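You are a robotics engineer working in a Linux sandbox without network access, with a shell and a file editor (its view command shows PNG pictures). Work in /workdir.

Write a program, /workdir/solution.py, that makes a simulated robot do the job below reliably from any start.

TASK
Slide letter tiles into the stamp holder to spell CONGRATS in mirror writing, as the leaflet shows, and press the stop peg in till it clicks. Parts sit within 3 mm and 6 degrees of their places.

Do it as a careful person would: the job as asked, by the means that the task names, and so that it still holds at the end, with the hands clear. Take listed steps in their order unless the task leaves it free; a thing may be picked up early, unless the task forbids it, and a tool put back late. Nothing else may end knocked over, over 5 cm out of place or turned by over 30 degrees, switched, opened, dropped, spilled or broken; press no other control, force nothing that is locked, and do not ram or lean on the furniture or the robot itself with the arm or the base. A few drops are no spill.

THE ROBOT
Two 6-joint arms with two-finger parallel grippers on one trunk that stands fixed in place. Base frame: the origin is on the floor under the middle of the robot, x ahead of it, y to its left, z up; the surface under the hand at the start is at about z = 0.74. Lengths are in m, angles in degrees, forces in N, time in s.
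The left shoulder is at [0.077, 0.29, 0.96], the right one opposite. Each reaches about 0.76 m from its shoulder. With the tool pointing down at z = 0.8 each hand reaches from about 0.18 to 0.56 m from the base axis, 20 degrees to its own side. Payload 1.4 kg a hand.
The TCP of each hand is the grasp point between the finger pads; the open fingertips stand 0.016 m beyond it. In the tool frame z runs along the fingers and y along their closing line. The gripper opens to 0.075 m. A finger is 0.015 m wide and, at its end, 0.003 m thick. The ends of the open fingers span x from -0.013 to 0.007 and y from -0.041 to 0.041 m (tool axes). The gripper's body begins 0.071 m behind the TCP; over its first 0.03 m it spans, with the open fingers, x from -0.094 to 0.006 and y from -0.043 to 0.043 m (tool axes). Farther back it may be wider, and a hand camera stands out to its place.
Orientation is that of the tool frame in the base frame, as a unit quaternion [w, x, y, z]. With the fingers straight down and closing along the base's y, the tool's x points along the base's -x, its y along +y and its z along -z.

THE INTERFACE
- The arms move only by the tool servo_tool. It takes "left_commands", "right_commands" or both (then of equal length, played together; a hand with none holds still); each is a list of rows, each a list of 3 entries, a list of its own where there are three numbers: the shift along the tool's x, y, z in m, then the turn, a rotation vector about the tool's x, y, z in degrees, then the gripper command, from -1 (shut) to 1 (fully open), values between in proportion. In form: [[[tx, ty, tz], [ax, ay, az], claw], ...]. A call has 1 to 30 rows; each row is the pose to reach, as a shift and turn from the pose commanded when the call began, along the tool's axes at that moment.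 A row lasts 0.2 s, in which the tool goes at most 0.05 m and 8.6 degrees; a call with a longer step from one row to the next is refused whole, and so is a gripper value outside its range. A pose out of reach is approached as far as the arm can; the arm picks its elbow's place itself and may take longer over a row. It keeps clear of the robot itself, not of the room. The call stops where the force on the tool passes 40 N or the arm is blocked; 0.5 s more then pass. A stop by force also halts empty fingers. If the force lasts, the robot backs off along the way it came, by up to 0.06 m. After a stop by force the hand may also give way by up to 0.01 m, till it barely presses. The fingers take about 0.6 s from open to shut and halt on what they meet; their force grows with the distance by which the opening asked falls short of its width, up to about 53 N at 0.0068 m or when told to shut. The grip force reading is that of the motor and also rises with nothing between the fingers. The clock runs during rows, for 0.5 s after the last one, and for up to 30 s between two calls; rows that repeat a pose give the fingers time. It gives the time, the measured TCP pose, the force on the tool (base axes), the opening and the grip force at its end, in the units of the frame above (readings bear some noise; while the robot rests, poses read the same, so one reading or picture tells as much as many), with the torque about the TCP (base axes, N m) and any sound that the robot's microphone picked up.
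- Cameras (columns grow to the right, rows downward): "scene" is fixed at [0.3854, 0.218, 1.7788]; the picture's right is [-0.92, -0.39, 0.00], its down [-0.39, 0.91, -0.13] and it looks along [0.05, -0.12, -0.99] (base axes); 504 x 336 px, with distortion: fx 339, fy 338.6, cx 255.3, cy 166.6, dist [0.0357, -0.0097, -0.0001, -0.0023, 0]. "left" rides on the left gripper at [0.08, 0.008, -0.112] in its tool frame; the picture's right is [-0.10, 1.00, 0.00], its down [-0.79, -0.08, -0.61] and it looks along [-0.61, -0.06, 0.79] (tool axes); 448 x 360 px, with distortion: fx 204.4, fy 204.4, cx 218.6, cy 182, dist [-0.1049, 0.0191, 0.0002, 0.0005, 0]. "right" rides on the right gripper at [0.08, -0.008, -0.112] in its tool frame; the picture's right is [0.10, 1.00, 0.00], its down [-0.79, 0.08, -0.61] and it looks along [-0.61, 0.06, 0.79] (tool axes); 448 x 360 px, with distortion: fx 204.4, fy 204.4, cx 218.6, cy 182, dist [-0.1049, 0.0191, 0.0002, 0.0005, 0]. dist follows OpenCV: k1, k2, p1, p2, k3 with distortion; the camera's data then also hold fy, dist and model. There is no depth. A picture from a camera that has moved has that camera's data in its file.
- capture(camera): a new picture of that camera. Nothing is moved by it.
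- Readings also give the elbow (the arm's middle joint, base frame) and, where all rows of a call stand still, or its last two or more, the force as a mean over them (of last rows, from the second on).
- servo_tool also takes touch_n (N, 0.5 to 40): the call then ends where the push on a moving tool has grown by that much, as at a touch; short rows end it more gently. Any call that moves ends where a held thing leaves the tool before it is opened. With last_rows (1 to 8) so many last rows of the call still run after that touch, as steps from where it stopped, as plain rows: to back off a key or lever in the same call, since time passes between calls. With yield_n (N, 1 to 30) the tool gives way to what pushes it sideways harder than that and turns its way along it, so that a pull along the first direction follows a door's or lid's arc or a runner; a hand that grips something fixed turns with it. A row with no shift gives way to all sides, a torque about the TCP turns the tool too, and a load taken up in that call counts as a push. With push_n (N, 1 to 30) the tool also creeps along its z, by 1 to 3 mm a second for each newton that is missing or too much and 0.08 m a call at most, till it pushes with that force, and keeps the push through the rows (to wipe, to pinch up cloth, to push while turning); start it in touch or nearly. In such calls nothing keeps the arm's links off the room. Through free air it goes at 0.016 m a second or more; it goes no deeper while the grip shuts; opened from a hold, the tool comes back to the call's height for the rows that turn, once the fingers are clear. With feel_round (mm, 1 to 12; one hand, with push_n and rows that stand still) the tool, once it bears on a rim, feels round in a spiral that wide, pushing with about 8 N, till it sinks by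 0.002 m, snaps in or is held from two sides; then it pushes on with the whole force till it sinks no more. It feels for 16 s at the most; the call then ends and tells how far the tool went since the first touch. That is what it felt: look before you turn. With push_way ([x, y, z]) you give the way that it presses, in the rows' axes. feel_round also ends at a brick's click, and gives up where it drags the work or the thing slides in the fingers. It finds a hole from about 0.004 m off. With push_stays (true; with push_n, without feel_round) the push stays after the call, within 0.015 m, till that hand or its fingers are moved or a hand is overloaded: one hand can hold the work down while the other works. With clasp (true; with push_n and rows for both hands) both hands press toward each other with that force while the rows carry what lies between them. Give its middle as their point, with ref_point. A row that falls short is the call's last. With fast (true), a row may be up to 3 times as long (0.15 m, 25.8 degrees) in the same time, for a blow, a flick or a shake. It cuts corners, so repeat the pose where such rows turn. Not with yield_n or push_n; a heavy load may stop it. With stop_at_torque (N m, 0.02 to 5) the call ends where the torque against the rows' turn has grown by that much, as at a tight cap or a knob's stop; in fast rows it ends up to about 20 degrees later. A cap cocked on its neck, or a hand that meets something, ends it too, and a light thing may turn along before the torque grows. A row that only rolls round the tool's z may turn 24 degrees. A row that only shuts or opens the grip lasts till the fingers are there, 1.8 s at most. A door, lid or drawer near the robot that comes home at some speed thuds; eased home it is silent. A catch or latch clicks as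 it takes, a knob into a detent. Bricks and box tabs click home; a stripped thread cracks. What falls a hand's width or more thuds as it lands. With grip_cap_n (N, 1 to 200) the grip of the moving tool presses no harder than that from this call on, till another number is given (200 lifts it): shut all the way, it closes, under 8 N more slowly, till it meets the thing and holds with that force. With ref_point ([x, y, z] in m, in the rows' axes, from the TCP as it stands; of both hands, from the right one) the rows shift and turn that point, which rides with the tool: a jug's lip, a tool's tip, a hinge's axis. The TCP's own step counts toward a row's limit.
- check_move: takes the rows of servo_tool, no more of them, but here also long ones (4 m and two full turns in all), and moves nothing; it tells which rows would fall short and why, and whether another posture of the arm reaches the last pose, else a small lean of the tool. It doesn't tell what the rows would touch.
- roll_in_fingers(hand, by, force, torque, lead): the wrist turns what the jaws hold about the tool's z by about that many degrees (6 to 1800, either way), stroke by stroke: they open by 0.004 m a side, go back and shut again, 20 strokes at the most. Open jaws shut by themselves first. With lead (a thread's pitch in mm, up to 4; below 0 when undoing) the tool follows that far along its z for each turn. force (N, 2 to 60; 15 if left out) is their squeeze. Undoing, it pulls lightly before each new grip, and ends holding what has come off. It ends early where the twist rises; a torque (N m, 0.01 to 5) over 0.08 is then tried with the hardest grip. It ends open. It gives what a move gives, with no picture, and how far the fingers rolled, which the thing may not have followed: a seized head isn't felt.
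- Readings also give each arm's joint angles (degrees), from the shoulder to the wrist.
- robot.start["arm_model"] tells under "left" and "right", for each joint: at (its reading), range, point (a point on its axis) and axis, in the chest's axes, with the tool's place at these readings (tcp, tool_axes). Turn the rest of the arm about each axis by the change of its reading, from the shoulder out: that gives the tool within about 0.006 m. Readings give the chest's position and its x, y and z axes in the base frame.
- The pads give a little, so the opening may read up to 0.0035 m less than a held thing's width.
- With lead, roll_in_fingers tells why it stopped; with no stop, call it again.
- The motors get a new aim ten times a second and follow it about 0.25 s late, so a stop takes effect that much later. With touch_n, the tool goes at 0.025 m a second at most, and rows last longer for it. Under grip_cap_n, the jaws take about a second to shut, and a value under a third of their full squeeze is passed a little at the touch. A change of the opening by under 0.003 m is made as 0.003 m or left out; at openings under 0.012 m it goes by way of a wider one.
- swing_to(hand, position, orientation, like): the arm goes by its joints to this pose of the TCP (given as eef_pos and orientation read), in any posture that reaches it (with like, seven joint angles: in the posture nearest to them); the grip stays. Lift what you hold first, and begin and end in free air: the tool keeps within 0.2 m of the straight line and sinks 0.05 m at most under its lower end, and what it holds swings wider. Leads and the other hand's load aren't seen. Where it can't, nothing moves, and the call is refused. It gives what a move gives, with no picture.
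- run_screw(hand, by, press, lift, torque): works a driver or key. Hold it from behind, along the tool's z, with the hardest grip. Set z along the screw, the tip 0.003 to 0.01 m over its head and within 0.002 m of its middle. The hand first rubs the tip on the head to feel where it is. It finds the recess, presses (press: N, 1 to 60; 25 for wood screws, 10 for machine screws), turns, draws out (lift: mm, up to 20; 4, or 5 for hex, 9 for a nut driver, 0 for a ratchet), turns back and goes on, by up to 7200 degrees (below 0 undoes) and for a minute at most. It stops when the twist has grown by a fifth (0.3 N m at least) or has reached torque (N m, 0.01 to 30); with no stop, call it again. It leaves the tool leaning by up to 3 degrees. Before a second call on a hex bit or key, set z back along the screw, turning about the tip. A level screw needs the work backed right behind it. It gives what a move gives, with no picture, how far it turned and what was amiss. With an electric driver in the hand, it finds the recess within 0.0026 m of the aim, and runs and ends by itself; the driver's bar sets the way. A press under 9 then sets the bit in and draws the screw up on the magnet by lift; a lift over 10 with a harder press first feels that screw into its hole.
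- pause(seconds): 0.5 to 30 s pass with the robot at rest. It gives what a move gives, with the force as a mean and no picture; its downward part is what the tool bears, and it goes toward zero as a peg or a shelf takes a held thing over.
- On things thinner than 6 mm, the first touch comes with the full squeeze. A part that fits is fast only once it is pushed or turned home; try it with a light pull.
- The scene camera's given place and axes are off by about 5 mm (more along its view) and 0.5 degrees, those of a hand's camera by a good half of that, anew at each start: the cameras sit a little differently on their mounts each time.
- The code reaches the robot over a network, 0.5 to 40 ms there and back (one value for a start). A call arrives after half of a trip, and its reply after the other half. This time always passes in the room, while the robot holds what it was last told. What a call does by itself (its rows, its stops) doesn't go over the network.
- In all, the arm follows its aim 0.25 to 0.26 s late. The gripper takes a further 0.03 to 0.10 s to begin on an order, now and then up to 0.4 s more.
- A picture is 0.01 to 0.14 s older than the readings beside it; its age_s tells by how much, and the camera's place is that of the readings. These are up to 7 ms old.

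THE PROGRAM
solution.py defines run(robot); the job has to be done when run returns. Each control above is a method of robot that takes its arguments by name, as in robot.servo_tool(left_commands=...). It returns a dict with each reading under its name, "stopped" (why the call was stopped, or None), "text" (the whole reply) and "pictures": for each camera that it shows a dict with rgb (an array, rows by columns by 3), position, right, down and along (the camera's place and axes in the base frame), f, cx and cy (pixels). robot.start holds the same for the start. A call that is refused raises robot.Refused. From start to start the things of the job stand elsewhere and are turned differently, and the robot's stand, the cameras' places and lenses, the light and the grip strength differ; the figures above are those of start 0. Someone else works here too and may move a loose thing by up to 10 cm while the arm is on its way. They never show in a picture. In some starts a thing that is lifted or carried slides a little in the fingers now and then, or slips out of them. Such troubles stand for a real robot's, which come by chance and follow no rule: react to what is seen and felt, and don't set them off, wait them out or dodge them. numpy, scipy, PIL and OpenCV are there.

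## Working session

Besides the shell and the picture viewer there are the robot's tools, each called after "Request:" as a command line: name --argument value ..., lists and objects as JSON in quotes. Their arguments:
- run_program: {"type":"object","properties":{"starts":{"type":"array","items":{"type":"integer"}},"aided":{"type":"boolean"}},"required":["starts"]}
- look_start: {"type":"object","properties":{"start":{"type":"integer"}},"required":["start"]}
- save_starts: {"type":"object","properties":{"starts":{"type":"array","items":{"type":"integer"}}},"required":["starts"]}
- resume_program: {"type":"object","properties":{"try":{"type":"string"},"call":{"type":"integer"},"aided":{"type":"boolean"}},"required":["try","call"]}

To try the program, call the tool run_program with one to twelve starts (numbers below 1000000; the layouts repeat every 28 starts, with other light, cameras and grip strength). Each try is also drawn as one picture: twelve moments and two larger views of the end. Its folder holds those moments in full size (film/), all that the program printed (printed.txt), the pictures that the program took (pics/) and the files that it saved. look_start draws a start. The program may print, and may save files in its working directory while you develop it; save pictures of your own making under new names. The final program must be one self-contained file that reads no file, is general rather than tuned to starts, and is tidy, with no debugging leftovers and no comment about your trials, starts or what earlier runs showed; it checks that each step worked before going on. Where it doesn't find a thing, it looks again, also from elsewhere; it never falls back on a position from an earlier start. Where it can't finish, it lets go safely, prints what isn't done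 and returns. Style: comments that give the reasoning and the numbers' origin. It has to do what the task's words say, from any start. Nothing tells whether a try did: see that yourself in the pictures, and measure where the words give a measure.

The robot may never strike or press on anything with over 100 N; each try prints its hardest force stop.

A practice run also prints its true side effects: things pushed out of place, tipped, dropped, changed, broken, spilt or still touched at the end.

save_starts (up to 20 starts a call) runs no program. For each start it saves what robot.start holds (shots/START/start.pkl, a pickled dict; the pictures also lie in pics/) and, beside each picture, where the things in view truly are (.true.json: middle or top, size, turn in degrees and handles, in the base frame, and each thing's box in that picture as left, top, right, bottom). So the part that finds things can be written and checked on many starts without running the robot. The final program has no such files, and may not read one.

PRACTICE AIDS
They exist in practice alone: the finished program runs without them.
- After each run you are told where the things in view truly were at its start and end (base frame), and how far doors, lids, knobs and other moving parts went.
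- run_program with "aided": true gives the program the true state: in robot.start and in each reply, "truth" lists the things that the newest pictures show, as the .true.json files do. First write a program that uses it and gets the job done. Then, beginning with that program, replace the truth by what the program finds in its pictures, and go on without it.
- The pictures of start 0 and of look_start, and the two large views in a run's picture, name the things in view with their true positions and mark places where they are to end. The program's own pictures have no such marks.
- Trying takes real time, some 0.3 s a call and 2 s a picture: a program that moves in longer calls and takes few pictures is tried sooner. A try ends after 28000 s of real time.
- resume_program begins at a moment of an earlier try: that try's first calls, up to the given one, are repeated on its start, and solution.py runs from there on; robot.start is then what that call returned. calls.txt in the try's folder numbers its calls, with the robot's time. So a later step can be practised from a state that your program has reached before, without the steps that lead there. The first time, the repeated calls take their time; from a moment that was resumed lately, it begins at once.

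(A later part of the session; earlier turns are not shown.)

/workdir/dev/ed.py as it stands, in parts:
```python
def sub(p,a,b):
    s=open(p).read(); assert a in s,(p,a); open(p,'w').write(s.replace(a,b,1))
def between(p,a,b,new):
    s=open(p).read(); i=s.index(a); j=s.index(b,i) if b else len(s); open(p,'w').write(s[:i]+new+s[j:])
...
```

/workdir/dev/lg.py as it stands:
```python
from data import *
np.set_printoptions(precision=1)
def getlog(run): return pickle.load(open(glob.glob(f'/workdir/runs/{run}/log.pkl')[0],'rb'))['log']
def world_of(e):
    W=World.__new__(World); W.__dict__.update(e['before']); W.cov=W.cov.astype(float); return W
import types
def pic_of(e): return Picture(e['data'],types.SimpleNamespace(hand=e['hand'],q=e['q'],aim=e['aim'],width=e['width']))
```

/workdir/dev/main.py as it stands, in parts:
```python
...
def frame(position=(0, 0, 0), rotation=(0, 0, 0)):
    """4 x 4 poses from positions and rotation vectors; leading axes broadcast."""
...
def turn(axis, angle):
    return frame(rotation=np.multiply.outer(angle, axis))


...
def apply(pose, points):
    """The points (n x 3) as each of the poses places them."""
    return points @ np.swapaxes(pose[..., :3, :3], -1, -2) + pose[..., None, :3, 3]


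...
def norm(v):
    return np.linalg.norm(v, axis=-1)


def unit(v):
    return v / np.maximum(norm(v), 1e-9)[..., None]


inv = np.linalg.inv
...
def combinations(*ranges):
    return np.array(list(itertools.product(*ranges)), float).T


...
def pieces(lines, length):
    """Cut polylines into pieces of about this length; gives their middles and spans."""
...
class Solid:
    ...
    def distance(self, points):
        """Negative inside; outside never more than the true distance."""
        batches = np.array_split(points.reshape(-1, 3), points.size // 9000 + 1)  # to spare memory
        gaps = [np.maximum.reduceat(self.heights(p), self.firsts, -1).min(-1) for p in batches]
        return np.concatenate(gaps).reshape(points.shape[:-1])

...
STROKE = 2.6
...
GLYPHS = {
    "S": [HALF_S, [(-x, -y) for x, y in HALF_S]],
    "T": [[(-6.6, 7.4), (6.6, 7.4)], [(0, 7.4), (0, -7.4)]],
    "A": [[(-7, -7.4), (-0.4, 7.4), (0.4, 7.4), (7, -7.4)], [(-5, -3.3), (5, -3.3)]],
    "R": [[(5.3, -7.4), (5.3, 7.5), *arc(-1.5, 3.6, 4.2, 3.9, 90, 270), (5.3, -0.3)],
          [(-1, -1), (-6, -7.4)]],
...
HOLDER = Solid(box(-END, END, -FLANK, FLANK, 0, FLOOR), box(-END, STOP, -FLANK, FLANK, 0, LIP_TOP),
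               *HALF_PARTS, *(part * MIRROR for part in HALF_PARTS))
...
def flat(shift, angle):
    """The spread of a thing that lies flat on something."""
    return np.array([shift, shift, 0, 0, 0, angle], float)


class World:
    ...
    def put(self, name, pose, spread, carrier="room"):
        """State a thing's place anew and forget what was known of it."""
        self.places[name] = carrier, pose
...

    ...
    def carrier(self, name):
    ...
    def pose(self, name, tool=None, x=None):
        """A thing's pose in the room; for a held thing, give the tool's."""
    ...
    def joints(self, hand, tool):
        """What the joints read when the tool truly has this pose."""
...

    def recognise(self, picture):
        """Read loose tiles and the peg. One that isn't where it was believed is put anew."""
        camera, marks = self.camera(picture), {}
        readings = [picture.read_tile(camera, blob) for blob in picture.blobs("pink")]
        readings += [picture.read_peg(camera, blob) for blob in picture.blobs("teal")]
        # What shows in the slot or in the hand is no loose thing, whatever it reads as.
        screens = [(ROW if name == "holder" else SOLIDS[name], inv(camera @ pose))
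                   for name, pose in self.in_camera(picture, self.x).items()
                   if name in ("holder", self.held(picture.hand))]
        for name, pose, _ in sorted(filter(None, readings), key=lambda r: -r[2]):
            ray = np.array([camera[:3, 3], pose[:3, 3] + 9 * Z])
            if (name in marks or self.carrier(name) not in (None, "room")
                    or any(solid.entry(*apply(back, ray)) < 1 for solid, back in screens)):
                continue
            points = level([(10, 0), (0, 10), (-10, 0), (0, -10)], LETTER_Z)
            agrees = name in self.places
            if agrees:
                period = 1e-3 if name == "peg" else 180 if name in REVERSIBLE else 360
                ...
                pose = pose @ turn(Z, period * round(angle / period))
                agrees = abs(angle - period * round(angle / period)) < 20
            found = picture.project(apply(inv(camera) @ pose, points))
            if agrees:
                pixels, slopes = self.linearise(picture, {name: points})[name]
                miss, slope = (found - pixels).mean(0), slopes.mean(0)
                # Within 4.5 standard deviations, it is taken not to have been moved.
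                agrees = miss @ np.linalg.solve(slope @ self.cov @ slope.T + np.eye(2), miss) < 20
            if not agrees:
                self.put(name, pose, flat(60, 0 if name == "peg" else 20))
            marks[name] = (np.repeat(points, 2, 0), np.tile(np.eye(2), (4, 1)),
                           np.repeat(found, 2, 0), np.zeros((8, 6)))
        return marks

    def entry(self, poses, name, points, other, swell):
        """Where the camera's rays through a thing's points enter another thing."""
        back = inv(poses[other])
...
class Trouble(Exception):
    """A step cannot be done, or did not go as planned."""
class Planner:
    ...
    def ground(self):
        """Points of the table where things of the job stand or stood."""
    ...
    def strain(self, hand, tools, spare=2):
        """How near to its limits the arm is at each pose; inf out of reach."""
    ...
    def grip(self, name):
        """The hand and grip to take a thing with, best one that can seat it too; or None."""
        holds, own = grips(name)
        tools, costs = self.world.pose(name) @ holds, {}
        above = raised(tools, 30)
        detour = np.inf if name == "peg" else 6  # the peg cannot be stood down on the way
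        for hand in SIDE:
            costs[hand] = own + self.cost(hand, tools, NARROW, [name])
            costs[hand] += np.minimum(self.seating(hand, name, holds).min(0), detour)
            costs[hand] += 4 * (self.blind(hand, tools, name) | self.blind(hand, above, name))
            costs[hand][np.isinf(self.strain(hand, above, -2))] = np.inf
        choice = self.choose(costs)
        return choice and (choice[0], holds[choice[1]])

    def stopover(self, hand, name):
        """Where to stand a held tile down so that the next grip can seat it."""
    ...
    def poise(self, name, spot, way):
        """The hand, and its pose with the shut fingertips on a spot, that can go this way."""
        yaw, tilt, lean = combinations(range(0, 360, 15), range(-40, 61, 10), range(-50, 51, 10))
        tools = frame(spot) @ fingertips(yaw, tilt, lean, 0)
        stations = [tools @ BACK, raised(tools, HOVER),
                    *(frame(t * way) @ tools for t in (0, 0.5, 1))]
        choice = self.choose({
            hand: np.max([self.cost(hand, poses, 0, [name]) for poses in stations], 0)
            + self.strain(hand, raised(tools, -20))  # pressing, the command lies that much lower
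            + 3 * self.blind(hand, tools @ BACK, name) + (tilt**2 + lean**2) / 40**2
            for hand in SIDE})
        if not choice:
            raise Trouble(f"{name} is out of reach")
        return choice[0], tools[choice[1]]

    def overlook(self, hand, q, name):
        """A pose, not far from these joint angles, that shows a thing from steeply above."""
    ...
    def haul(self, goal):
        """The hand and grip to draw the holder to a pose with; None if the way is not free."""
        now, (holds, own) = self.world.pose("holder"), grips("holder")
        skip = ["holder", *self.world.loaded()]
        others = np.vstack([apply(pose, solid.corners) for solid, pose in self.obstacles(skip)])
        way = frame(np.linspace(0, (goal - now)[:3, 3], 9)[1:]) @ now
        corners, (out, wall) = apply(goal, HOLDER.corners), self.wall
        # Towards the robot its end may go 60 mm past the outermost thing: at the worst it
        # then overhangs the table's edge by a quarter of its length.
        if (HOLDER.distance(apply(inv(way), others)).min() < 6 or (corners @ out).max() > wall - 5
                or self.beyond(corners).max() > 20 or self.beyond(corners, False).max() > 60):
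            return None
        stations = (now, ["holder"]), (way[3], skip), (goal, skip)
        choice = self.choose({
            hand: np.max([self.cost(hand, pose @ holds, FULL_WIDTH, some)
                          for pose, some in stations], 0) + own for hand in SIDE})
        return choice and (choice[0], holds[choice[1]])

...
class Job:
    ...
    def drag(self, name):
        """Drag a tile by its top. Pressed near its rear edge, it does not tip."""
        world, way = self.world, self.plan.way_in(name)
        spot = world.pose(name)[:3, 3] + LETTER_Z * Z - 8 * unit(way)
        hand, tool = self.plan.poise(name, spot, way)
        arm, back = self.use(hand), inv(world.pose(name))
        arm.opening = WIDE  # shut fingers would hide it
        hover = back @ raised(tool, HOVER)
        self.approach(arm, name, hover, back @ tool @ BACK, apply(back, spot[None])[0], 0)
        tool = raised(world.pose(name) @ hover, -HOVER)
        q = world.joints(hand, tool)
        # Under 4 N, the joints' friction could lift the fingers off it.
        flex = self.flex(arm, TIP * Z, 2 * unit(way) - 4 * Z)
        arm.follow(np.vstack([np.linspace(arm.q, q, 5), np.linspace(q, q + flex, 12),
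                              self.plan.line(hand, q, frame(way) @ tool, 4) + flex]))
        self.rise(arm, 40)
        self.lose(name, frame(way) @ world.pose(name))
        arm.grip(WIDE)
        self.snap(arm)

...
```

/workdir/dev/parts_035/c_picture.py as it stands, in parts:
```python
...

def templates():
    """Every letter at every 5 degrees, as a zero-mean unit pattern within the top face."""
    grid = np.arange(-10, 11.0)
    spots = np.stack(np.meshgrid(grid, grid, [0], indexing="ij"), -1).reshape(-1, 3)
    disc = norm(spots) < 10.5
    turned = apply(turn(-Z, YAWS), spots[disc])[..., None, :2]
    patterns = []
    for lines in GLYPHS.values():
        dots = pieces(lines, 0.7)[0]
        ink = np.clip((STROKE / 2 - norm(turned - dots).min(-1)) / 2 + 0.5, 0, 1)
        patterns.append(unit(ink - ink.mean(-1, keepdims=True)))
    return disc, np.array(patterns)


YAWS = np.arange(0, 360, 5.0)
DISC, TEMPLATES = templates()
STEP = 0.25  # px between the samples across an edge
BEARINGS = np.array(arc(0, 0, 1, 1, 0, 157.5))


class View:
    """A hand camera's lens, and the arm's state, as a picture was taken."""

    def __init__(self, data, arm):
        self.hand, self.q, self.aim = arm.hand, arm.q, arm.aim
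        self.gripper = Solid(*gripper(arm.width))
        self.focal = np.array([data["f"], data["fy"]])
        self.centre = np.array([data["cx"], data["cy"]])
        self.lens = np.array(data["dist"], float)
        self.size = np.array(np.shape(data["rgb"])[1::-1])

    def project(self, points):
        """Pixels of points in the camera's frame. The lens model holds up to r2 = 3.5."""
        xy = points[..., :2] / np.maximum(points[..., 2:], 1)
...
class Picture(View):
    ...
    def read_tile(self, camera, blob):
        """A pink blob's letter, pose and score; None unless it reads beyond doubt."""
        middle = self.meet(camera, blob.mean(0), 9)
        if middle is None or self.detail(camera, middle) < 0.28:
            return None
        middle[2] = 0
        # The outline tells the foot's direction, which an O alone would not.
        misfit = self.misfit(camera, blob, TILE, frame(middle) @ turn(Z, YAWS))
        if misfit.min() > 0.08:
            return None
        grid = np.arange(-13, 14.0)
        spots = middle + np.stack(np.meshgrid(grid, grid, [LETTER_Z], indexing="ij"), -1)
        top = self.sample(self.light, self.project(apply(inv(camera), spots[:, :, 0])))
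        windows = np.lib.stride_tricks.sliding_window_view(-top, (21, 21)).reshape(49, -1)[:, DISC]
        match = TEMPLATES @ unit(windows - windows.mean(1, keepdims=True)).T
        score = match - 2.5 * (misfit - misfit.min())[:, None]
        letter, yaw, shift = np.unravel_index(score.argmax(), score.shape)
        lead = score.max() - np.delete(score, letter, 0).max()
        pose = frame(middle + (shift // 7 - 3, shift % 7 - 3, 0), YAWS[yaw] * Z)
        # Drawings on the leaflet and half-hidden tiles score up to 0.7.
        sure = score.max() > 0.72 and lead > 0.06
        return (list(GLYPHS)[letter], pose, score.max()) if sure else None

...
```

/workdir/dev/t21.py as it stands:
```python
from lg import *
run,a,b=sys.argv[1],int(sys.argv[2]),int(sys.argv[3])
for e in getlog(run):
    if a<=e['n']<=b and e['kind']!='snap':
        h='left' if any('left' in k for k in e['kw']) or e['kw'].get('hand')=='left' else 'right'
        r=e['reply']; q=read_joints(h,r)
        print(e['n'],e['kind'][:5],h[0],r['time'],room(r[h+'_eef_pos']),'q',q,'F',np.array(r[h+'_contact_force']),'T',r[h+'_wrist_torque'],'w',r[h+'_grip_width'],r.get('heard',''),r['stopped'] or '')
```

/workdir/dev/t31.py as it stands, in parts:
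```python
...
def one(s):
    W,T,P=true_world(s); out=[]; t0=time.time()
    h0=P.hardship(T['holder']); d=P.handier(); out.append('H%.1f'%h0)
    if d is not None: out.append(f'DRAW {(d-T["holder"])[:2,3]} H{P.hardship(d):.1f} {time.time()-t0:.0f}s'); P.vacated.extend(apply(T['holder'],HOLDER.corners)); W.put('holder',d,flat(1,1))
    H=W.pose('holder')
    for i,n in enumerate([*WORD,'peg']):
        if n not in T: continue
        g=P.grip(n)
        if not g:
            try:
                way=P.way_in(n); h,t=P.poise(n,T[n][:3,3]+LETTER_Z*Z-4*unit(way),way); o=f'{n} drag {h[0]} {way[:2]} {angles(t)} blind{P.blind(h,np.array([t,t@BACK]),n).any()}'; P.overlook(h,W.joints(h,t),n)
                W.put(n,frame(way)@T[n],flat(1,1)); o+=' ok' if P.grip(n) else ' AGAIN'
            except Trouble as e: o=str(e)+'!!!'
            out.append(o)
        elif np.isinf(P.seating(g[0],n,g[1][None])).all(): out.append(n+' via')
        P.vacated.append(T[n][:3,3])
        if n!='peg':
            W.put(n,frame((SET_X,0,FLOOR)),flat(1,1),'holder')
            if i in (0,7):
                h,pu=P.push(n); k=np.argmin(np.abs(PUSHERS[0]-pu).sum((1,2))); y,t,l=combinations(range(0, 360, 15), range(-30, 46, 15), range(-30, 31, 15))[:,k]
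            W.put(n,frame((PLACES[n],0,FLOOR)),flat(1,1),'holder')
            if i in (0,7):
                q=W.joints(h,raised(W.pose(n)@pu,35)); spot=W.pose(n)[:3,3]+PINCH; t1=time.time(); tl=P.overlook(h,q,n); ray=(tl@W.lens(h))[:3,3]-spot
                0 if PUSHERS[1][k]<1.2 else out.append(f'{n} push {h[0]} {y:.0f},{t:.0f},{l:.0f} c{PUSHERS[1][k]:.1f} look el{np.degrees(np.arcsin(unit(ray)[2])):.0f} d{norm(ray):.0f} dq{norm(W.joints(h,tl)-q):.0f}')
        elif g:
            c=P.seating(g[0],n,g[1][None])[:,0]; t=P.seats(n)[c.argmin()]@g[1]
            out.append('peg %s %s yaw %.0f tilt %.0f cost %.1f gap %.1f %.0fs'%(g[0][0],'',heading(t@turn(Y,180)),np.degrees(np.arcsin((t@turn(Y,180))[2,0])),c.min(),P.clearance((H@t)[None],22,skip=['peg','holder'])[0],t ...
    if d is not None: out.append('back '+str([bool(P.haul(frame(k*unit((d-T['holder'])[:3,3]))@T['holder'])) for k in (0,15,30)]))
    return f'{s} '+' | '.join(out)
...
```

View /workdir/runs/043_start175/film.png

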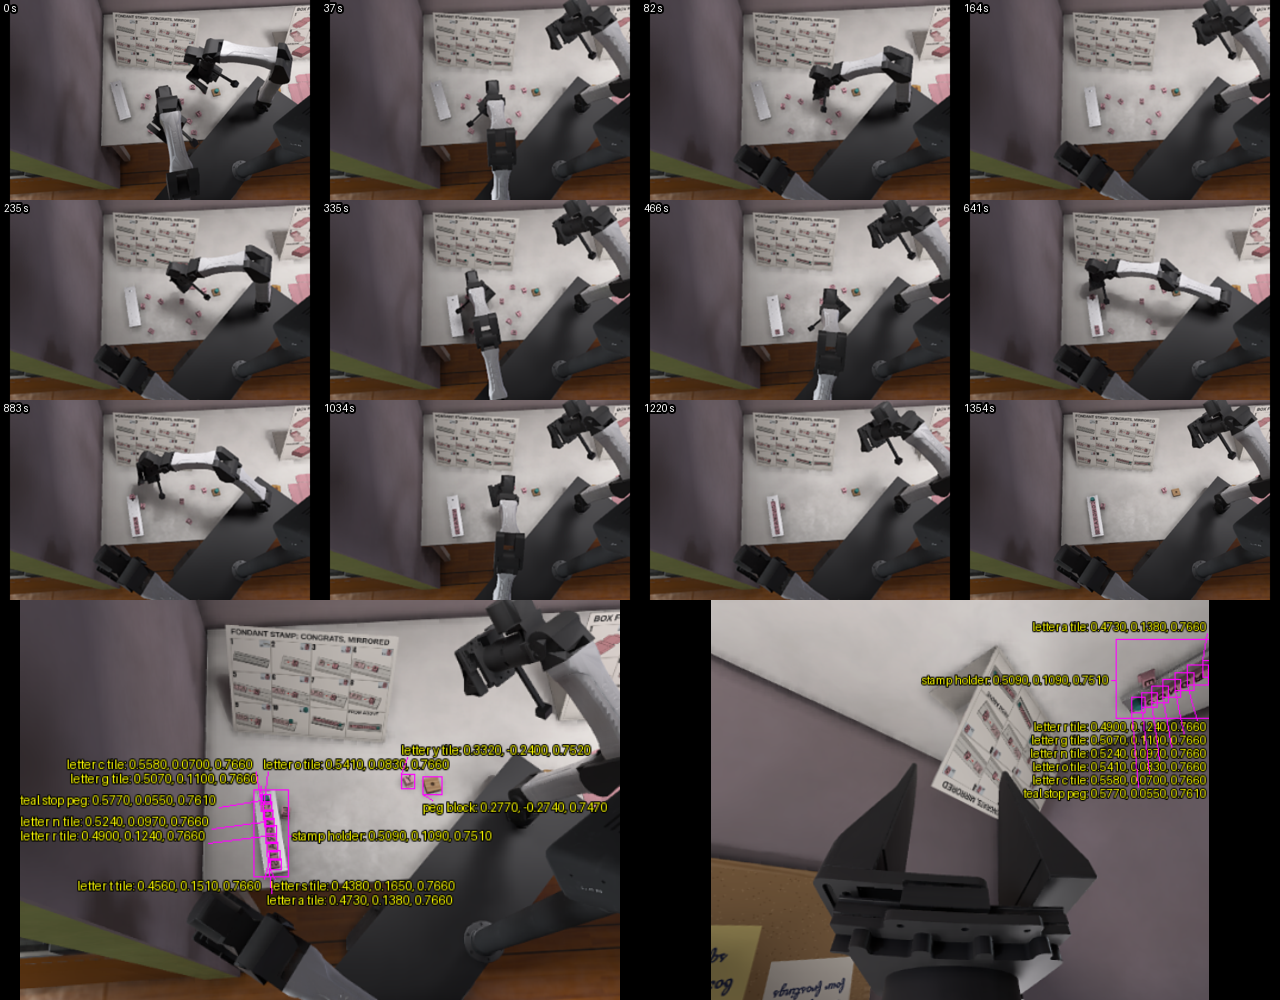

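```bash
cd /workdir/dev; python t21.py 043_start177 180 226 | cut -c1-150; python t21.py 043_start177 322 352 | cut -c1-150
```

```text
180 servo l 318.2 [610.1 -53.8  26.2] q [-34.6  81.5  27.3  31.  -10.2 -11.2] F [ 4.2 -3.1  2.7] T [-0.1, 0.14, -0.07] w 0.0536  
181 servo l 319.7 [617.2 -58.6  39.5] q [-34.6  81.3  25.7  30.5 -10.2 -11. ] F [ 0.7 -0.8  0.2] T [-0.05, 0.08, 0.01] w 0.0538  
182 servo l 321.3 [611.6 -54.6  30.3] q [-34.6  81.7  26.1  31.7 -10.2 -11.4] F [ 3.7 -2.9  0. ] T [0.02, 0.06, -0.06] w 0.0538  
183 servo l 322.8 [620.4 -61.1  51.7] q [-34.6  82.4  21.3  33.1 -10.2 -12. ] F [ 1.1 -0.8  0.5] T [-0.01, 0.05, -0.05] w 0.0538  
184 servo l 324.3 [611.1 -54.5  27.1] q [-34.6  82.   26.1  31.6 -10.2 -11.6] F [ 6.3 -4.3 -0.1] T [-0.02, 0.1, -0.04] w 0.0538  
185 servo l 325.8 [619.9 -60.6  55.2] q [-34.6  80.7  24.   32.  -10.2 -11.6] F [-4.7  2.4  1.7] T [-0.11, -0.02, -0.04] w 0.0538  
186 pause r 326.8 [ 301.8 -342.   384.3] q [ -9.6 -14.8  85.1  79.6   0.4   0. ] F [-0.3  0.6  0.8] T [-0.06, -0.04, -0.01] w 0.0542  
187 pause r 327.9 [ 301.8 -342.   384.3] q [ -9.6 -14.8  85.1  79.6   0.4   0.1] F [ 1.2 -0.3  0. ] T [-0.02, -0.02, 0.01] w 0.0542  
188 pause r 328.9 [ 301.8 -342.   384.3] q [ -9.6 -14.8  85.1  79.6   0.4   0.1] F [ 0.4 -0.1 -0.1] T [0.0, 0.0, 0.03] w 0.0542  
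190 servo l 330.5 [611.1 -54.2  26.5] q [-34.6  82.   26.3  31.4 -10.2 -11.5] F [ 2.6 -3.4  2.4] T [-0.11, 0.09, -0.05] w 0.0536  
191 servo l 332.1 [620.6 -60.7  57.5] q [-34.6  80.9  23.   32.5 -10.2 -11.5] F [-3.7  2.3  0.5] T [-0.08, -0.02, 0.0] w 0.0538  
192 servo l 333.4 [611.6 -55.7  28.4] q [-34.6  82.1  25.9  31.4 -10.1 -11.5] F [0.3 0.3 0.6] T [-0.06, -0.03, 0.0] w 0.0538  stopped in row 5 (left h
193 pause r 334.4 [ 301.8 -341.9  384.3] q [ -9.6 -14.8  85.1  79.6   0.4   0. ] F [ 0.7  0.4 -0.1] T [-0.01, -0.01, -0.02] w 0.0542  
194 servo l 336.9 [611.1 -53.7  76.2] q [-34.5  80.5  18.2  40.8 -10.1 -11.5] F [-0.1  0.2 -1.2] T [-0.07, -0.09, 0.02] w 0.0538  
195 swing l 337.6 [605.9 -50.9  64.2] q [-34.5  80.3  20.4  40.4 -10.1 -11.5] F [ 1.8 -1.9  0.3] T [0.01, 0.05, 0.02] w 0.0538  
196 pause r 338.6 [ 301.8 -341.9  384.3] q [ -9.6 -14.8  85.1  79.6   0.4   0. ] F [-0.1 -0.1  0.4] T [0.02, 0.01, 0.03] w 0.0542  
197 pause r 339.6 [ 301.8 -341.9  384.3] q [ -9.6 -14.8  85.1  79.6   0.4   0. ] F [ 0.6  0.5 -0.6] T [-0.01, 0.01, 0.01] w 0.0542  
199 servo l 343.0 [614.3 -58.5  71.9] q [-34.6  78.4  24.2  35.1  -9.6 -11.1] F [ 4.1 -2.6 -0.6] T [0.04, 0.06, -0.01] w 0.0538  
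200 pause r 344.0 [ 301.8 -341.9  384.3] q [ -9.6 -14.8  85.1  79.6   0.4   0. ] F [ 0.2 -0.4  0. ] T [0.0, -0.03, 0.02] w 0.0542  
202 servo l 347.1 [604.1 -51.6  25.2] q [-34.6  80.   29.9  31.1  -9.5 -10.7] F [ 1.3 -1.3  4.5] T [-0.06, 0.1, -0.07] w 0.0536  
203 pause r 348.1 [ 301.8 -341.9  384.3] q [ -9.6 -14.8  85.1  79.6   0.4   0. ] F [0.6 0.4 0.2] T [-0.02, 0.04, 0.01] w 0.0542  
205 servo l 349.8 [610.1 -55.8  25.7] q [-34.6  81.4  27.8  30.3  -9.4 -10.7] F [ 4.6 -2.1  4.7] T [-0.05, 0.11, -0.1] w 0.0536  
206 servo l 351.4 [615.2 -59.2  46.1] q [-34.6  80.4  25.9  31.5  -9.4 -10.7] F [-5.3  3.3  1.5] T [-0.04, -0.09, -0.03] w 0.0538  
207 servo l 352.9 [610.2 -55.6  25.6] q [-34.6  80.9  28.9  29.5  -9.6 -11.1] F [ 3.2 -2.4  4.5] T [-0.03, 0.09, -0.18] w 0.0536  
208 servo l 354.4 [613.  -56.9  36.9] q [-34.6  80.3  28.   30.3  -9.7 -10.8] F [-6.7  4.2  0.9] T [-0.08, -0.03, -0.02] w 0.0538  
209 servo l 355.9 [610.1 -55.1  29.3] q [-34.6  80.8  28.2  30.5  -9.8 -10.8] F [-0.8  0.   0.9] T [-0.01, 0.09, 0.01] w 0.0538  
210 servo l 357.6 [620.4 -61.2  45.1] q [-34.6  80.7  26.3  29.2  -9.8 -10.2] F [-3.7  1.5  1.4] T [-0.05, 0.02, -0.01] w 0.0538  
211 servo l 359.2 [608.8 -54.3  25.9] q [-34.6  80.9  28.7  30.3  -9.8 -10.9] F [-4.6  3.5  0.3] T [0.02, -0.04, -0.06] w 0.0538  
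212 servo l 360.7 [613.  -56.6  38.2] q [-34.6  80.9  26.2  31.6  -9.8 -10.7] F [-6.1  4.2  1.5] T [-0.1, -0.03, 0.0] w 0.0538  
213 pause r 361.7 [ 301.8 -341.9  384.3] q [ -9.6 -14.8  85.1  79.6   0.4   0. ] F [ 0.  -0.1  0.2] T [0.01, 0.0, -0.01] w 0.0542  
215 servo l 363.6 [614.3 -58.1  34. ] q [-34.6  81.9  25.3  31.2  -9.9 -11.2] F [ 1.7 -2.1  1. ] T [0.03, 0.09, -0.03] w 0.0538  
216 pause r 364.6 [ 301.8 -341.9  384.3] q [ -9.6 -14.8  85.1  79.6   0.4   0. ] F [ 0.1  0.5 -0.3] T [-0.03, -0.04, -0.01] w 0.0542  
217 pause r 365.6 [ 301.8 -341.9  384.3] q [ -9.6 -14.8  85.1  79.6   0.4   0. ] F [ 0.3  0.4 -1. ] T [0.03, 0.0, 0.03] w 0.0542  
219 servo l 367.3 [616.5 -60.5  50.8] q [-34.6  81.1  23.6  32.8  -9.9 -11.7] F [ 2.1 -0.9 -0.1] T [-0.02, 0.0, -0.09] w 0.0538  
220 servo l 368.8 [610.5 -55.   26. ] q [-34.6  81.2  28.1  30.1  -9.9 -10.8] F [-0.3 -1.1  3.4] T [-0.08, 0.18, -0.04] w 0.0538  
221 servo l 370.6 [612.8 -56.5  37.8] q [-34.6  81.7  24.5  32.8  -9.9 -11.3] F [ 2.7 -2.4  1.2] T [0.07, 0.07, -0.02] w 0.0538  
222 servo l 372.1 [609.7 -54.7  26.6] q [-34.6  81.8  26.6  31.5  -9.9 -11.9] F [ 5.3 -2.5  1.5] T [0.01, 0.09, -0.13] w 0.0536  
223 servo l 373.7 [616.7 -61.   46.5] q [-34.6  81.1  24.8  31.5  -9.5 -11. ] F [-0.4  0.6  0.2] T [-0.02, -0.01, 0.06] w 0.0538  
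224 servo l 375.2 [610.6 -56.4  25.9] q [-34.6  81.7  27.1  30.5  -9.3 -10.4] F [ 1.8 -0.6  2.9] T [-0.11, 0.11, 0.0] w 0.0536  
225 servo l 376.7 [618.7 -62.8  53.6] q [-34.6  80.6  24.4  31.6  -9.3 -10.9] F [-4.7  2.5  1.3] T [0.04, -0.1, -0.06] w 0.0538  
226 servo l 378.2 [609.8 -55.8  25.5] q [-34.6  81.4  27.8  30.4  -9.6 -11.3] F [-0.4 -0.6  1.1] T [-0.09, 0.04, -0.13] w 0.0536  
322 servo l 544.3 [618.1 -57.9  45.6] q [-34.4  80.8  25.5  31.1  -9.8 -10.5] F [-3.1  1.1  0.2] T [-0.1, -0.02, 0.02] w 0.0542  
323 servo l 545.8 [612.4 -53.3  26. ] q [-34.4  81.1  28.4  29.7  -9.8 -10.4] F [ 4.3 -3.3  3. ] T [-0.1, 0.14, -0.03] w 0.0542  
324 servo l 547.3 [618.2 -58.4  42.9] q [-34.4  81.1  25.4  30.8  -9.8 -11.2] F [ 1.1 -1.1  1. ] T [-0.03, 0.01, -0.01] w 0.0542  
325 pause r 548.3 [ 300.4 -342.2  385.7] q [-10.  -15.2  85.1  79.7   0.1   0.3] F [ 0.2  0.2 -0.1] T [-0.04, 0.0, 0.0] w 0.0542  
326 pause r 549.3 [ 300.4 -342.2  385.7] q [-10.  -15.2  85.1  79.7   0.1   0.3] F [-0.3  0.  -0.1] T [0.01, -0.03, -0.01] w 0.0542  
328 servo l 551.0 [611.8 -54.5  26.1] q [-34.5  81.4  27.8  30.1  -9.9 -11.4] F [ 2.1 -1.6  3.5] T [-0.12, 0.07, -0.14] w 0.054  
329 servo l 552.8 [614.7 -55.4  36.6] q [-34.4  80.5  27.7  30.2  -9.9 -11. ] F [-7.1  4.9  0.1] T [-0.11, -0.03, -0.01] w 0.0542  
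330 servo l 553.9 [611.  -53.9  25.5] q [-34.5  81.1  28.5  29.8  -9.8 -11.1] F [-4.2  3.5  2.5] T [-0.12, 0.03, -0.06] w 0.054  stopped in row 3 (lef
331 pause r 554.9 [ 300.5 -342.   385.7] q [ -9.9 -15.2  85.1  79.7   0.1   0.3] F [-0.4  0.2  0.1] T [0.0, -0.02, 0.0] w 0.0542  
332 servo l 557.4 [610.6 -53.1  65.8] q [-34.4  80.5  20.3  39.   -9.7 -11.1] F [-3.3  2.9  2.2] T [-0.01, -0.06, -0.01] w 0.0542  
333 swing l 558.2 [610.7 -53.5  67.8] q [-34.4  80.9  19.1  39.7  -9.7 -11.1] F [-2.   1.3  0.8] T [-0.01, -0.03, 0.02] w 0.0542  
334 pause r 559.2 [ 300.5 -342.   385.7] q [ -9.9 -15.2  85.1  79.7   0.1   0.3] F [-0.1  0.3  0. ] T [0.02, -0.01, -0.01] w 0.0542  
336 servo l 562.3 [610.2 -55.2  51.8] q [-34.5  79.4  25.9  34.1  -9.3 -10.8] F [-2.   1.9 -1.1] T [0.01, 0.0, -0.01] w 0.0542  
337 pause r 563.4 [ 300.5 -342.1  385.7] q [ -9.9 -15.2  85.1  79.7   0.1   0.3] F [0.  0.3 0.4] T [-0.03, 0.0, 0.02] w 0.0542  
339 servo l 565.0 [618.8 -59.8  84.1] q [-34.4  77.3  24.4  34.4  -9.3 -10.2] F [ 4.7 -3.6 -1.5] T [0.0, 0.03, 0.03] w 0.0542  
340 servo l 566.6 [611.2 -55.7  50.6] q [-34.5  80.1  24.8  34.3  -9.3 -10.8] F [ 2.  -1.9 -0.2] T [0.05, 0.01, -0.05] w 0.0542  
341 servo l 568.2 [604.5 -50.4  49.7] q [-34.4  79.3  25.7  36.4  -9.3 -10.7] F [ 5.9 -3.1 -2.3] T [0.07, 0.03, -0.03] w 0.0542  
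342 servo l 569.9 [621.8 -63.  101.8] q [-34.4  77.6  20.7  36.5  -9.3 -11.4] F [ 1.1 -0.8  0.4] T [0.05, 0.01, -0.02] w 0.0542  
343 servo l 571.4 [608.8 -53.4  46.1] q [-34.4  79.2  27.4  33.3  -9.3 -10.6] F [ 5.3 -3.9 -1.3] T [0.0, 0.07, 0.05] w 0.0542  
344 servo l 573.0 [615.2 -57.9  66.5] q [-34.4  78.5  25.3  33.8  -9.2 -11. ] F [ 5.5 -4.1 -1.4] T [0.09, 0.08, -0.03] w 0.0542  
345 servo l 575.7 [611.5 -56.9  31.2] q [-34.5  80.   29.8  28.8  -9.3 -10.8] F [ 0.  -0.6  1. ] T [0.02, 0.05, 0.03] w 0.0542  
346 pause r 576.7 [ 300.5 -342.1  385.7] q [ -9.9 -15.2  85.1  79.7   0.1   0.3] F [-1.5  0.3  0. ] T [-0.02, 0.0, -0.01] w 0.0542  
348 servo l 578.4 [610.9 -55.2  25. ] q [-34.5  79.9  31.2  27.7  -9.2 -10.2] F [-6.5  3.4  3.6] T [-0.1, 0.05, 0.02] w 0.0542  
349 servo l 579.9 [613.1 -58.4  31.2] q [-34.5  80.7  28.4  29.2  -9.2 -11. ] F [-7.   4.4  1.1] T [-0.03, -0.03, -0.03] w 0.0542  
350 servo l 581.4 [615.1 -58.8  35.3] q [-34.5  81.1  27.   29.9  -9.2 -10.3] F [-1.6  1.   0.7] T [-0.04, -0.02, 0.04] w 0.0542  
351 servo l 583.0 [611.3 -56.6  28.7] q [-34.5  81.2  27.7  30.1  -9.2 -10.3] F [-3.   1.5  0.4] T [-0.07, 0.01, 0.01] w 0.0542  
352 servo l 584.7 [615.4 -58.9  44.5] q [-34.5  80.9  25.2  31.8  -9.2 -10.2] F [-6.5  4.9  0.9] T [-0.06, -0.08, 0.02] w 0.0542  
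```

```bash
cd /workdir/dev; cat t62.py; python t62.py 043_start177 166 226 | cut -c1-170
```

```text
from lg import *
run,a,b=sys.argv[1],int(sys.argv[2]),int(sys.argv[3])
cmd=None
f=lambda v:' '.join('%5.1f'%x for x in v[1:4])
for e in getlog(run):
    if e['n']>b: break
    if e['kind']=='snap': hand=e['hand']; cmd=forward(hand,e['aim']); q=e['q']; continue
    if e['kind']=='servo_tool' and cmd is not None and hand+'_commands' in e['kw']:
        R=e['kw'][hand+'_commands']; A=np.array([backward(hand,cmd@frame(np.array(r[0])*1e3,r[1]),0) for r in R]); a0=backward(hand,cmd,0)
        cmd=cmd@frame(np.array(R[-1][0])*1e3,R[-1][1]); q1=read_joints(hand,e['reply'])
        if e['n']>=a and len(R)==5: print(e['n'],'q',f(q),'| step',f((A[3]-A[0])/.75),'| daim',f(A[4]-a0),'| got',f(q1-q),'| lead',f(A[4]-q1),'| z %.0f aimz %.0f'%(forward(hand,q1)[2,3],cmd[2,3]))
        q=q1
170 q  77.4  27.2  34.1 | step  -0.0   0.6  -1.2 | daim  -0.0   2.2  -1.8 | got   0.3   1.8  -1.0 | lead  -0.0  -0.4  -1.0 | z 53 aimz 58
171 q  77.7  29.0  33.1 | step   0.0  -1.7   0.0 | daim   0.0  -1.7   0.0 | got  -0.5  -1.4  -1.3 | lead   0.5  -0.8   0.3 | z 71 aimz 69
172 q  77.2  27.6  31.8 | step   0.0   0.6   0.8 | daim  -0.0   1.7   1.5 | got   0.5   2.3   0.7 | lead   0.1  -1.3   1.1 | z 49 aimz 54
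173 q  77.6  29.9  32.4 | step   0.0  -2.8   1.2 | daim   0.0  -1.9   1.2 | got  -0.1  -2.9   2.1 | lead   0.2  -0.4   0.2 | z 65 aimz 65
174 q  77.5  27.0  34.5 | step  -0.0   0.5  -1.4 | daim   0.0   1.0  -2.2 | got   0.2  -0.2  -0.7 | lead   0.0   0.8  -1.3 | z 65 aimz 63
178 q  80.9  28.1  30.2 | step   0.0  -0.6   0.0 | daim   0.0  -3.4   0.0 | got   0.3  -2.7  -1.1 | lead   0.5   1.4  -0.9 | z 47 aimz 35
179 q  81.2  25.4  29.1 | step  -0.0   1.4   1.6 | daim   0.0   0.1   3.5 | got   0.0   0.3   2.7 | lead   0.5   1.2  -0.1 | z 39 aimz 26
180 q  81.2  25.7  31.8 | step  -0.0   1.2  -1.2 | daim   0.0   0.6  -1.5 | got   0.3   1.6  -0.8 | lead   0.1   0.2  -0.8 | z 26 aimz 25
181 q  81.5  27.3  31.0 | step   0.0  -1.1   0.0 | daim  -0.0  -2.1  -0.0 | got  -0.2  -1.6  -0.5 | lead   0.3  -0.3  -0.3 | z 40 aimz 39
182 q  81.3  25.7  30.5 | step  -0.0   0.7   0.5 | daim   0.0   1.2   1.3 | got   0.4   0.4   1.2 | lead  -0.1   0.5  -0.1 | z 30 aimz 28
183 q  81.7  26.1  31.7 | step   0.0  -0.6   0.0 | daim   0.0  -1.8   0.0 | got   0.6  -4.8   1.4 | lead  -0.7   3.6  -1.6 | z 52 aimz 40
184 q  82.4  21.3  33.1 | step   0.0   2.8  -0.7 | daim  -0.0  -0.7   0.7 | got  -0.3   4.8  -1.6 | lead  -0.4  -1.9   0.7 | z 27 aimz 43
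185 q  82.0  26.1  31.6 | step   0.0  -1.3   0.6 | daim   0.0   0.2   0.1 | got  -1.3  -2.1   0.4 | lead   1.0   0.4   0.3 | z 55 aimz 41
190 q  81.4  24.5  33.0 | step  -0.0   1.8  -2.1 | daim  -0.0   1.9  -1.6 | got   0.6   1.8  -1.6 | lead  -0.4   0.1  -0.7 | z 27 aimz 32
191 q  82.0  26.3  31.4 | step  -0.0  -1.6   0.6 | daim  -0.0  -2.0   1.8 | got  -1.1  -3.3   1.1 | lead   0.7   1.3  -0.0 | z 58 aimz 41
192 q  80.9  23.0  32.5 | step   0.0   4.2  -2.1 | daim   0.0   3.0  -2.3 | got   1.1   2.9  -1.1 | lead  -0.4   1.4  -1.2 | z 28 aimz 27
205 q  80.0  30.0  31.1 | step  -0.0  -0.8  -1.7 | daim  -0.0  -0.9   0.7 | got   1.4  -2.2  -0.8 | lead   0.5   1.0  -1.1 | z 26 aimz 17
206 q  81.4  27.8  30.3 | step   0.0  -1.7   1.1 | daim   0.0  -3.1   2.9 | got  -1.0  -1.8   1.2 | lead   1.4  -0.3   0.6 | z 46 aimz 31
207 q  80.4  25.9  31.5 | step  -0.0   2.4  -1.8 | daim  -0.0   2.8  -3.1 | got   0.5   3.0  -1.9 | lead   0.9  -0.4  -0.5 | z 26 aimz 19
208 q  80.9  28.9  29.5 | step  -0.0  -1.7   1.1 | daim  -0.0  -1.7   2.2 | got  -0.6  -0.9   0.7 | lead   1.6  -1.2   1.0 | z 37 aimz 25
209 q  80.3  28.0  30.3 | step   0.0   0.7  -0.7 | daim   0.0   2.3  -2.5 | got   0.5   0.2   0.2 | lead   1.0   0.9  -1.7 | z 29 aimz 16
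210 q  80.8  28.2  30.5 | step  -0.0  -0.7  -0.0 | daim  -0.0  -2.7  -0.0 | got  -0.1  -1.9  -1.3 | lead   1.1   0.1  -0.5 | z 45 aimz 33
211 q  80.7  26.3  29.2 | step  -0.0   1.3   1.1 | daim  -0.0   1.3   2.8 | got   0.1   2.4   1.1 | lead   1.0  -0.9   1.2 | z 26 aimz 19
212 q  80.9  28.7  30.3 | step  -0.0  -1.3  -0.0 | daim   0.0  -0.7   0.0 | got   0.1  -2.5   1.3 | lead   0.9   0.8  -0.1 | z 38 aimz 23
215 q  81.0  26.2  31.7 | step   0.0   1.0  -1.3 | daim   0.0   0.3  -2.3 | got   1.0  -0.9  -0.5 | lead  -0.1   2.0  -2.0 | z 34 aimz 26
219 q  81.9  26.6  30.4 | step  -0.0  -1.6   1.7 | daim  -0.0  -3.7   4.4 | got  -0.8  -3.0   2.4 | lead   0.7  -0.0   0.8 | z 51 aimz 41
220 q  81.1  23.6  32.8 | step  -0.0   3.2  -2.2 | daim   0.0   3.6  -4.1 | got   0.1   4.5  -2.7 | lead   0.6  -0.9  -0.6 | z 26 aimz 27
221 q  81.2  28.1  30.1 | step   0.0  -1.6   1.0 | daim   0.0  -1.1   2.5 | got   0.5  -3.6   2.7 | lead   0.1   1.6  -0.8 | z 38 aimz 28
222 q  81.7  24.5  32.8 | step   0.0   0.8  -1.1 | daim   0.0  -0.6  -0.4 | got   0.0   2.1  -1.3 | lead   0.1  -1.1   0.1 | z 27 aimz 33
223 q  81.8  26.6  31.5 | step  -0.0  -1.2  -0.0 | daim  -0.0  -0.5  -0.0 | got  -0.7  -1.8  -0.0 | lead   0.8   0.2   0.1 | z 46 aimz 36
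224 q  81.1  24.8  31.5 | step   0.0   2.2  -0.9 | daim   0.0   2.1  -1.1 | got   0.7   2.3  -1.0 | lead   0.1  -0.1  -0.0 | z 26 aimz 25
225 q  81.7  27.1  30.5 | step   0.0  -1.8   1.3 | daim   0.0  -2.1   1.4 | got  -1.1  -2.7   1.0 | lead   1.2   0.6   0.4 | z 54 aimz 36
226 q  80.6  24.4  31.6 | step  -0.0   3.5  -1.5 | daim  -0.0   3.0  -2.1 | got   0.7   3.4  -1.2 | lead   0.4   0.2  -0.6 | z 26 aimz 21
```

```bash
cd /workdir/dev; cat > t79.py <<'E'
from lg import *
import multiprocessing as mp
def one(run):
    L=getlog(run); out=[]; cur=None
    for e in L:
        if e['kind']=='snap':
            key=(e['where'],e['name'])
            if cur and cur['key']!=key: out.append(cur); cur=None
            if e['where'] in('approach','seat'):
                cur=cur or dict(key=key,nudges=0,run=run,n=e['n'],snaps=0); cur['elbow']=e['q'][2]; cur['width']=e['width']; cur['snaps']+=1
        elif cur and e['kind']=='servo_tool' and len(list(e['kw'].values())[0])==5: cur['nudges']+=1
    return out
runs=[r.split('/')[-2] for r in sorted(glob.glob('../runs/*/log.pkl')) if int(r.split('/')[-2][:3]) in (38,39,42,43)]
with mp.Pool(2) as p: R=sum(p.map(one,runs,1),[])
for kind,f in (('grasp',lambda c:c['key'][0]=='approach' and c['width']>5),('drag',lambda c:c['key'][0]=='approach' and c['width']<5),('seat',lambda c:c['key'][0]=='seat')):
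    print(kind)
    for lo,hi in ((0,28),(28,32),(32,36),(36,42),(42,50),(50,70),(70,180)):
        v=[c['nudges'] for c in R if f(c) and lo<=c['elbow']<hi]
        if v: print('  ',lo,hi,len(v),'mean %.1f'%np.mean(v),sorted(v)[::-1][:8])
E
python t79.py
```

```text
grasp
   0 28 10 mean 17.0 [30, 29, 26, 26, 17, 16, 12, 7]
   28 32 8 mean 4.9 [16, 6, 5, 4, 4, 2, 1, 1]
   32 36 7 mean 4.7 [11, 8, 7, 4, 1, 1, 1]
   36 42 19 mean 4.5 [21, 12, 9, 8, 8, 6, 4, 4]
   42 50 42 mean 2.8 [8, 7, 7, 6, 6, 6, 6, 5]
   50 70 82 mean 2.0 [7, 6, 6, 6, 5, 5, 5, 4]
   70 180 204 mean 1.0 [8, 7, 5, 5, 5, 5, 4, 4]
drag
   42 50 2 mean 4.5 [5, 4]
   50 70 6 mean 2.5 [5, 3, 2, 2, 2, 1]
   70 180 1 mean 1.0 [1]
seat
   28 32 1 mean 10.0 [10]
   36 42 1 mean 2.0 [2]
   42 50 20 mean 4.3 [16, 16, 9, 7, 6, 5, 4, 4]
   50 70 94 mean 6.2 [66, 64, 40, 32, 14, 13, 12, 11]
   70 180 209 mean 3.0 [95, 14, 14, 13, 13, 13, 10, 9]
```

```bash
cd /workdir/dev; cat >> t79.py <<'E'
print([(c['run'],c['n'],c['key'][1],c['nudges'],c['snaps'],round(c['elbow'])) for c in R if c['key'][0]=='seat' and c['nudges']>13])
E
python t79.py | tail -1; python t31.py > t31_before.txt; grep -c drag t31_before.txt; grep -o "via\|drag" t31_before.txt | sort | uniq -c
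```

```text
[('039_start59', 542, 'peg', 66, 18, 58), ('039_start59', 665, 'peg', 40, 15, 65), ('039_start59', 749, 'peg', 95, 19, 89), ('039_start59', 926, 'peg', 64, 14, 57), ('039_start59', 1047, 'peg', 32, 8, 51), ('039_start95', 217, 'A', 16, 6, 48), ('039_start95', 409, 'N', 14, 5, 83), ('043_start175', 186, 'S', 16, 5, 46), ('043_start177', 441, 'R', 14, 10, 63), ('043_start180', 159, 'T', 14, 6, 107)]
8
      9 drag
     25 via
```

```bash
cd /workdir/dev; cp -r parts parts_043; cat ed.py; cat > e50.py <<'E'
from ed import *
between(C,'def templates():','STEP = 0.25','''YAWS = np.arange(0, 360, 5.0)
TOP = combinations(range(-10, 11), range(-10, 11), [1]).T
DISC = norm(TOP[:, :2]) < 10.5  # the spots that lie on a tile's top however it is turned
SHADING = np.linalg.qr(TOP[DISC])[0]


def contrast(patterns):
    """Patterns on the disc at unit strength, without the even slope that a shadow gives."""
    return unit(patterns - patterns @ SHADING @ SHADING.T)


def template(lines):
    """A letter's pattern at each yaw."""
    gaps = norm(apply(turn(-Z, YAWS), TOP[DISC])[..., None, :2] - pieces(lines, 0.7)[0]).min(-1)
    return contrast(np.clip((STROKE / 2 - gaps) / 2 + 0.5, 0, 1))


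TEMPLATES = np.array([template(lines) for lines in GLYPHS.values()])
''')
sub(C,"TEMPLATES @ unit(windows - windows.mean(1, keepdims=True)).T","TEMPLATES @ contrast(windows).T")
sub(C,'''        # Drawings on the leaflet and half-hidden tiles score up to 0.7.
''','''        # Drawings on the leaflet and half-hidden tiles seldom score over 0.7.
''')
sub(D,"for name, pose, _ in sorted(","for name, pose, score in sorted(")
sub(D,'''            if not agrees:
                self.put(name, pose, flat(60, 0 if name == "peg" else 20))
''','''            if not agrees:
                rivals = self.rivals(name, pose)
                if rivals and score < 0.8:  # most real tiles reach this, and no drawing does
                    continue
                for rival in rivals:
                    del self.places[rival]
                self.put(name, pose, flat(60, 0 if name == "peg" else 20))
''')
sub(D,'''    def recognise(self, picture):
''','''    def rivals(self, name, pose):
        """What speaks against a thing's being here: its being farther off than the 100 mm
        that someone may have moved it, or another one's standing in the same place."""
        gaps = {other: norm((self.pose(other) - pose)[:2, 3])
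                for other in self.places.keys() - {"holder"} if self.carrier(other) == "room"}
        return [other for other, gap in gaps.items() if (gap > 120 if other == name else gap < 12)]

    def recognise(self, picture):
''')
sub(E,'''        """The hand, and its pose with the shut fingertips on a spot, that can go this way."""''',
'''        """The hand, and its pose with shut fingertips on a spot, that can go this way; or None."""''')
sub(E,'''        if not choice:
            raise Trouble(f"{name} is out of reach")
        return choice[0], tools[choice[1]]

    def overlook''','''        return choice and (choice[0], tools[choice[1]])

    def overlook''')
sub(G,'''        hand, tool = self.plan.poise(name, spot, way)
''','''        choice = self.plan.poise(name, spot, way)
        if not choice:  # it may have been misread, so it is sought anew
            del world.places[name]
            self.lost[name] = len(self.views), self.plan.ground()
            raise Trouble(f"{name} is out of reach")
        hand, tool = choice
''')
sub(E,'''        way = frame(np.linspace(0, (goal - now)[:3, 3], 9)[1:]) @ now
''','''        way = frame(np.linspace(0, (goal - now)[:3, 3], 9)) @ now
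        gaps = HOLDER.distance(apply(inv(way), others)).min(1)
''')
sub(E,'''        if (HOLDER.distance(apply(inv(way), others)).min() < 6 or (corners @ out).max() > wall - 5
''','''        if (gaps.min() < np.clip(gaps[0] - 2, 0, 6) or (corners @ out).max() > wall - 5
''')
sub(E,"(way[3], skip)","(way[4], skip)")
sub(E,'''            costs[hand][np.isinf(self.strain(hand, above, -2))] = np.inf
''','''            costs[hand][np.isinf(self.strain(hand, above, -2))] = np.inf
            # With the elbow straighter than this, an aim 1 mm off drops the hand by 10 mm.
            straight = self.world.joints(hand, tools)[:, 2] < 31
            costs[hand][straight] += 6 if name == "peg" else np.inf  # a tile can be dragged
''')
E
python e50.py; python build.py; sed -n 1,26p parts/c_picture.py; sed -i 's/h,t=P.poise(n,T\[n\]\[:3,3\]+LETTER_Z\*Z-4\*unit(way),way);/h,t=P.poise(n,T[n][:3,3]+LETTER_Z*Z-8*unit(way),way);/; s/{angles(t)} blind/{angles(t)} el{W.joints(h,t)[2]:.0f} blind/' t31.py; time python t31.py > t31_after.txt;  grep -o "via\|drag" t31_after.txt | sort | uniq -c; grep -o "^[0-9]*\|. drag[^|]*\|. via\|back.*\|[^|]*!!!" t31_after.txt | tr '\n' ' ' | sed 's/ \([0-9][0-9]*\) /\n\1 /g'
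```

```text
def sub(p,a,b):
    s=open(p).read(); assert a in s,(p,a); open(p,'w').write(s.replace(a,b,1))
def between(p,a,b,new):
    s=open(p).read(); i=s.index(a); j=s.index(b,i) if b else len(s); open(p,'w').write(s[:i]+new+s[j:])
A,B,C,D,E,F,G=('/workdir/dev/parts/%s.py'%n for n in 'a_geom b_shapes c_picture d_world e_plan f_arm g_job'.split())
# ------------------------------------------------------------------------- pictures


YAWS = np.arange(0, 360, 5.0)
TOP = combinations(range(-10, 11), range(-10, 11), [1]).T
DISC = norm(TOP[:, :2]) < 10.5  # the spots that lie on a tile's top however it is turned
SHADING = np.linalg.qr(TOP[DISC])[0]


def contrast(patterns):
    """Patterns on the disc at unit strength, without the even slope that a shadow gives."""
    return unit(patterns - patterns @ SHADING @ SHADING.T)


def template(lines):
    """A letter's pattern at each yaw."""
    gaps = norm(apply(turn(-Z, YAWS), TOP[DISC])[..., None, :2] - pieces(lines, 0.7)[0]).min(-1)
    return contrast(np.clip((STROKE / 2 - gaps) / 2 + 0.5, 0, 1))


TEMPLATES = np.array([template(lines) for lines in GLYPHS.values()])
STEP = 0.25  # px between the samples across an edge
BEARINGS = np.array(arc(0, 0, 1, 1, 0, 157.5))


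class View:
     13 drag
     26 via
0 S via T via R via O via
1 2 G via
3 4 S drag l [-69. -14.] tilt51 el61 blindFalse ok  T via
5 S drag l [-94. -13.] tilt41 el51 blindFalse ok 
6 S drag l [-32. -90.] tilt44 el63 blindFalse ok  R via
7 R via back [True, True, True]
8 G drag r [65. 69.] tilt40 el125 blindTrue ok 
9 A via
10 S via R via G via
11 S drag l [-93. -17.] tilt51 el51 blindFalse ok 
12 A via
13 T via A via R via C via
14 15 G via O drag l [-80. -51.] tilt40 el57 blindFalse ok 
16 S drag l [-79. -52.] tilt51 el46 blindFalse ok  G via
17 18 R via G drag r [25. -1.] tilt40 el122 blindTrue AGAIN  C drag l [-74. -59.] tilt41 el50 blindFalse ok 
19 20 S drag l [-94. -15.] tilt51 el53 blindFalse ok  G via
21 R drag l [-88. -35.] tilt53 el53 blindFalse ok  C drag l [-82. -48.] tilt40 el56 blindFalse ok 
22 S via A via R via N via back [True, True, True]
23 A via
24 S drag l [-61.  34.] tilt36 el49 blindFalse ok 
25 26
27 
real	1m21.326s
user	2m26.215s
sys	0m0.239s
```

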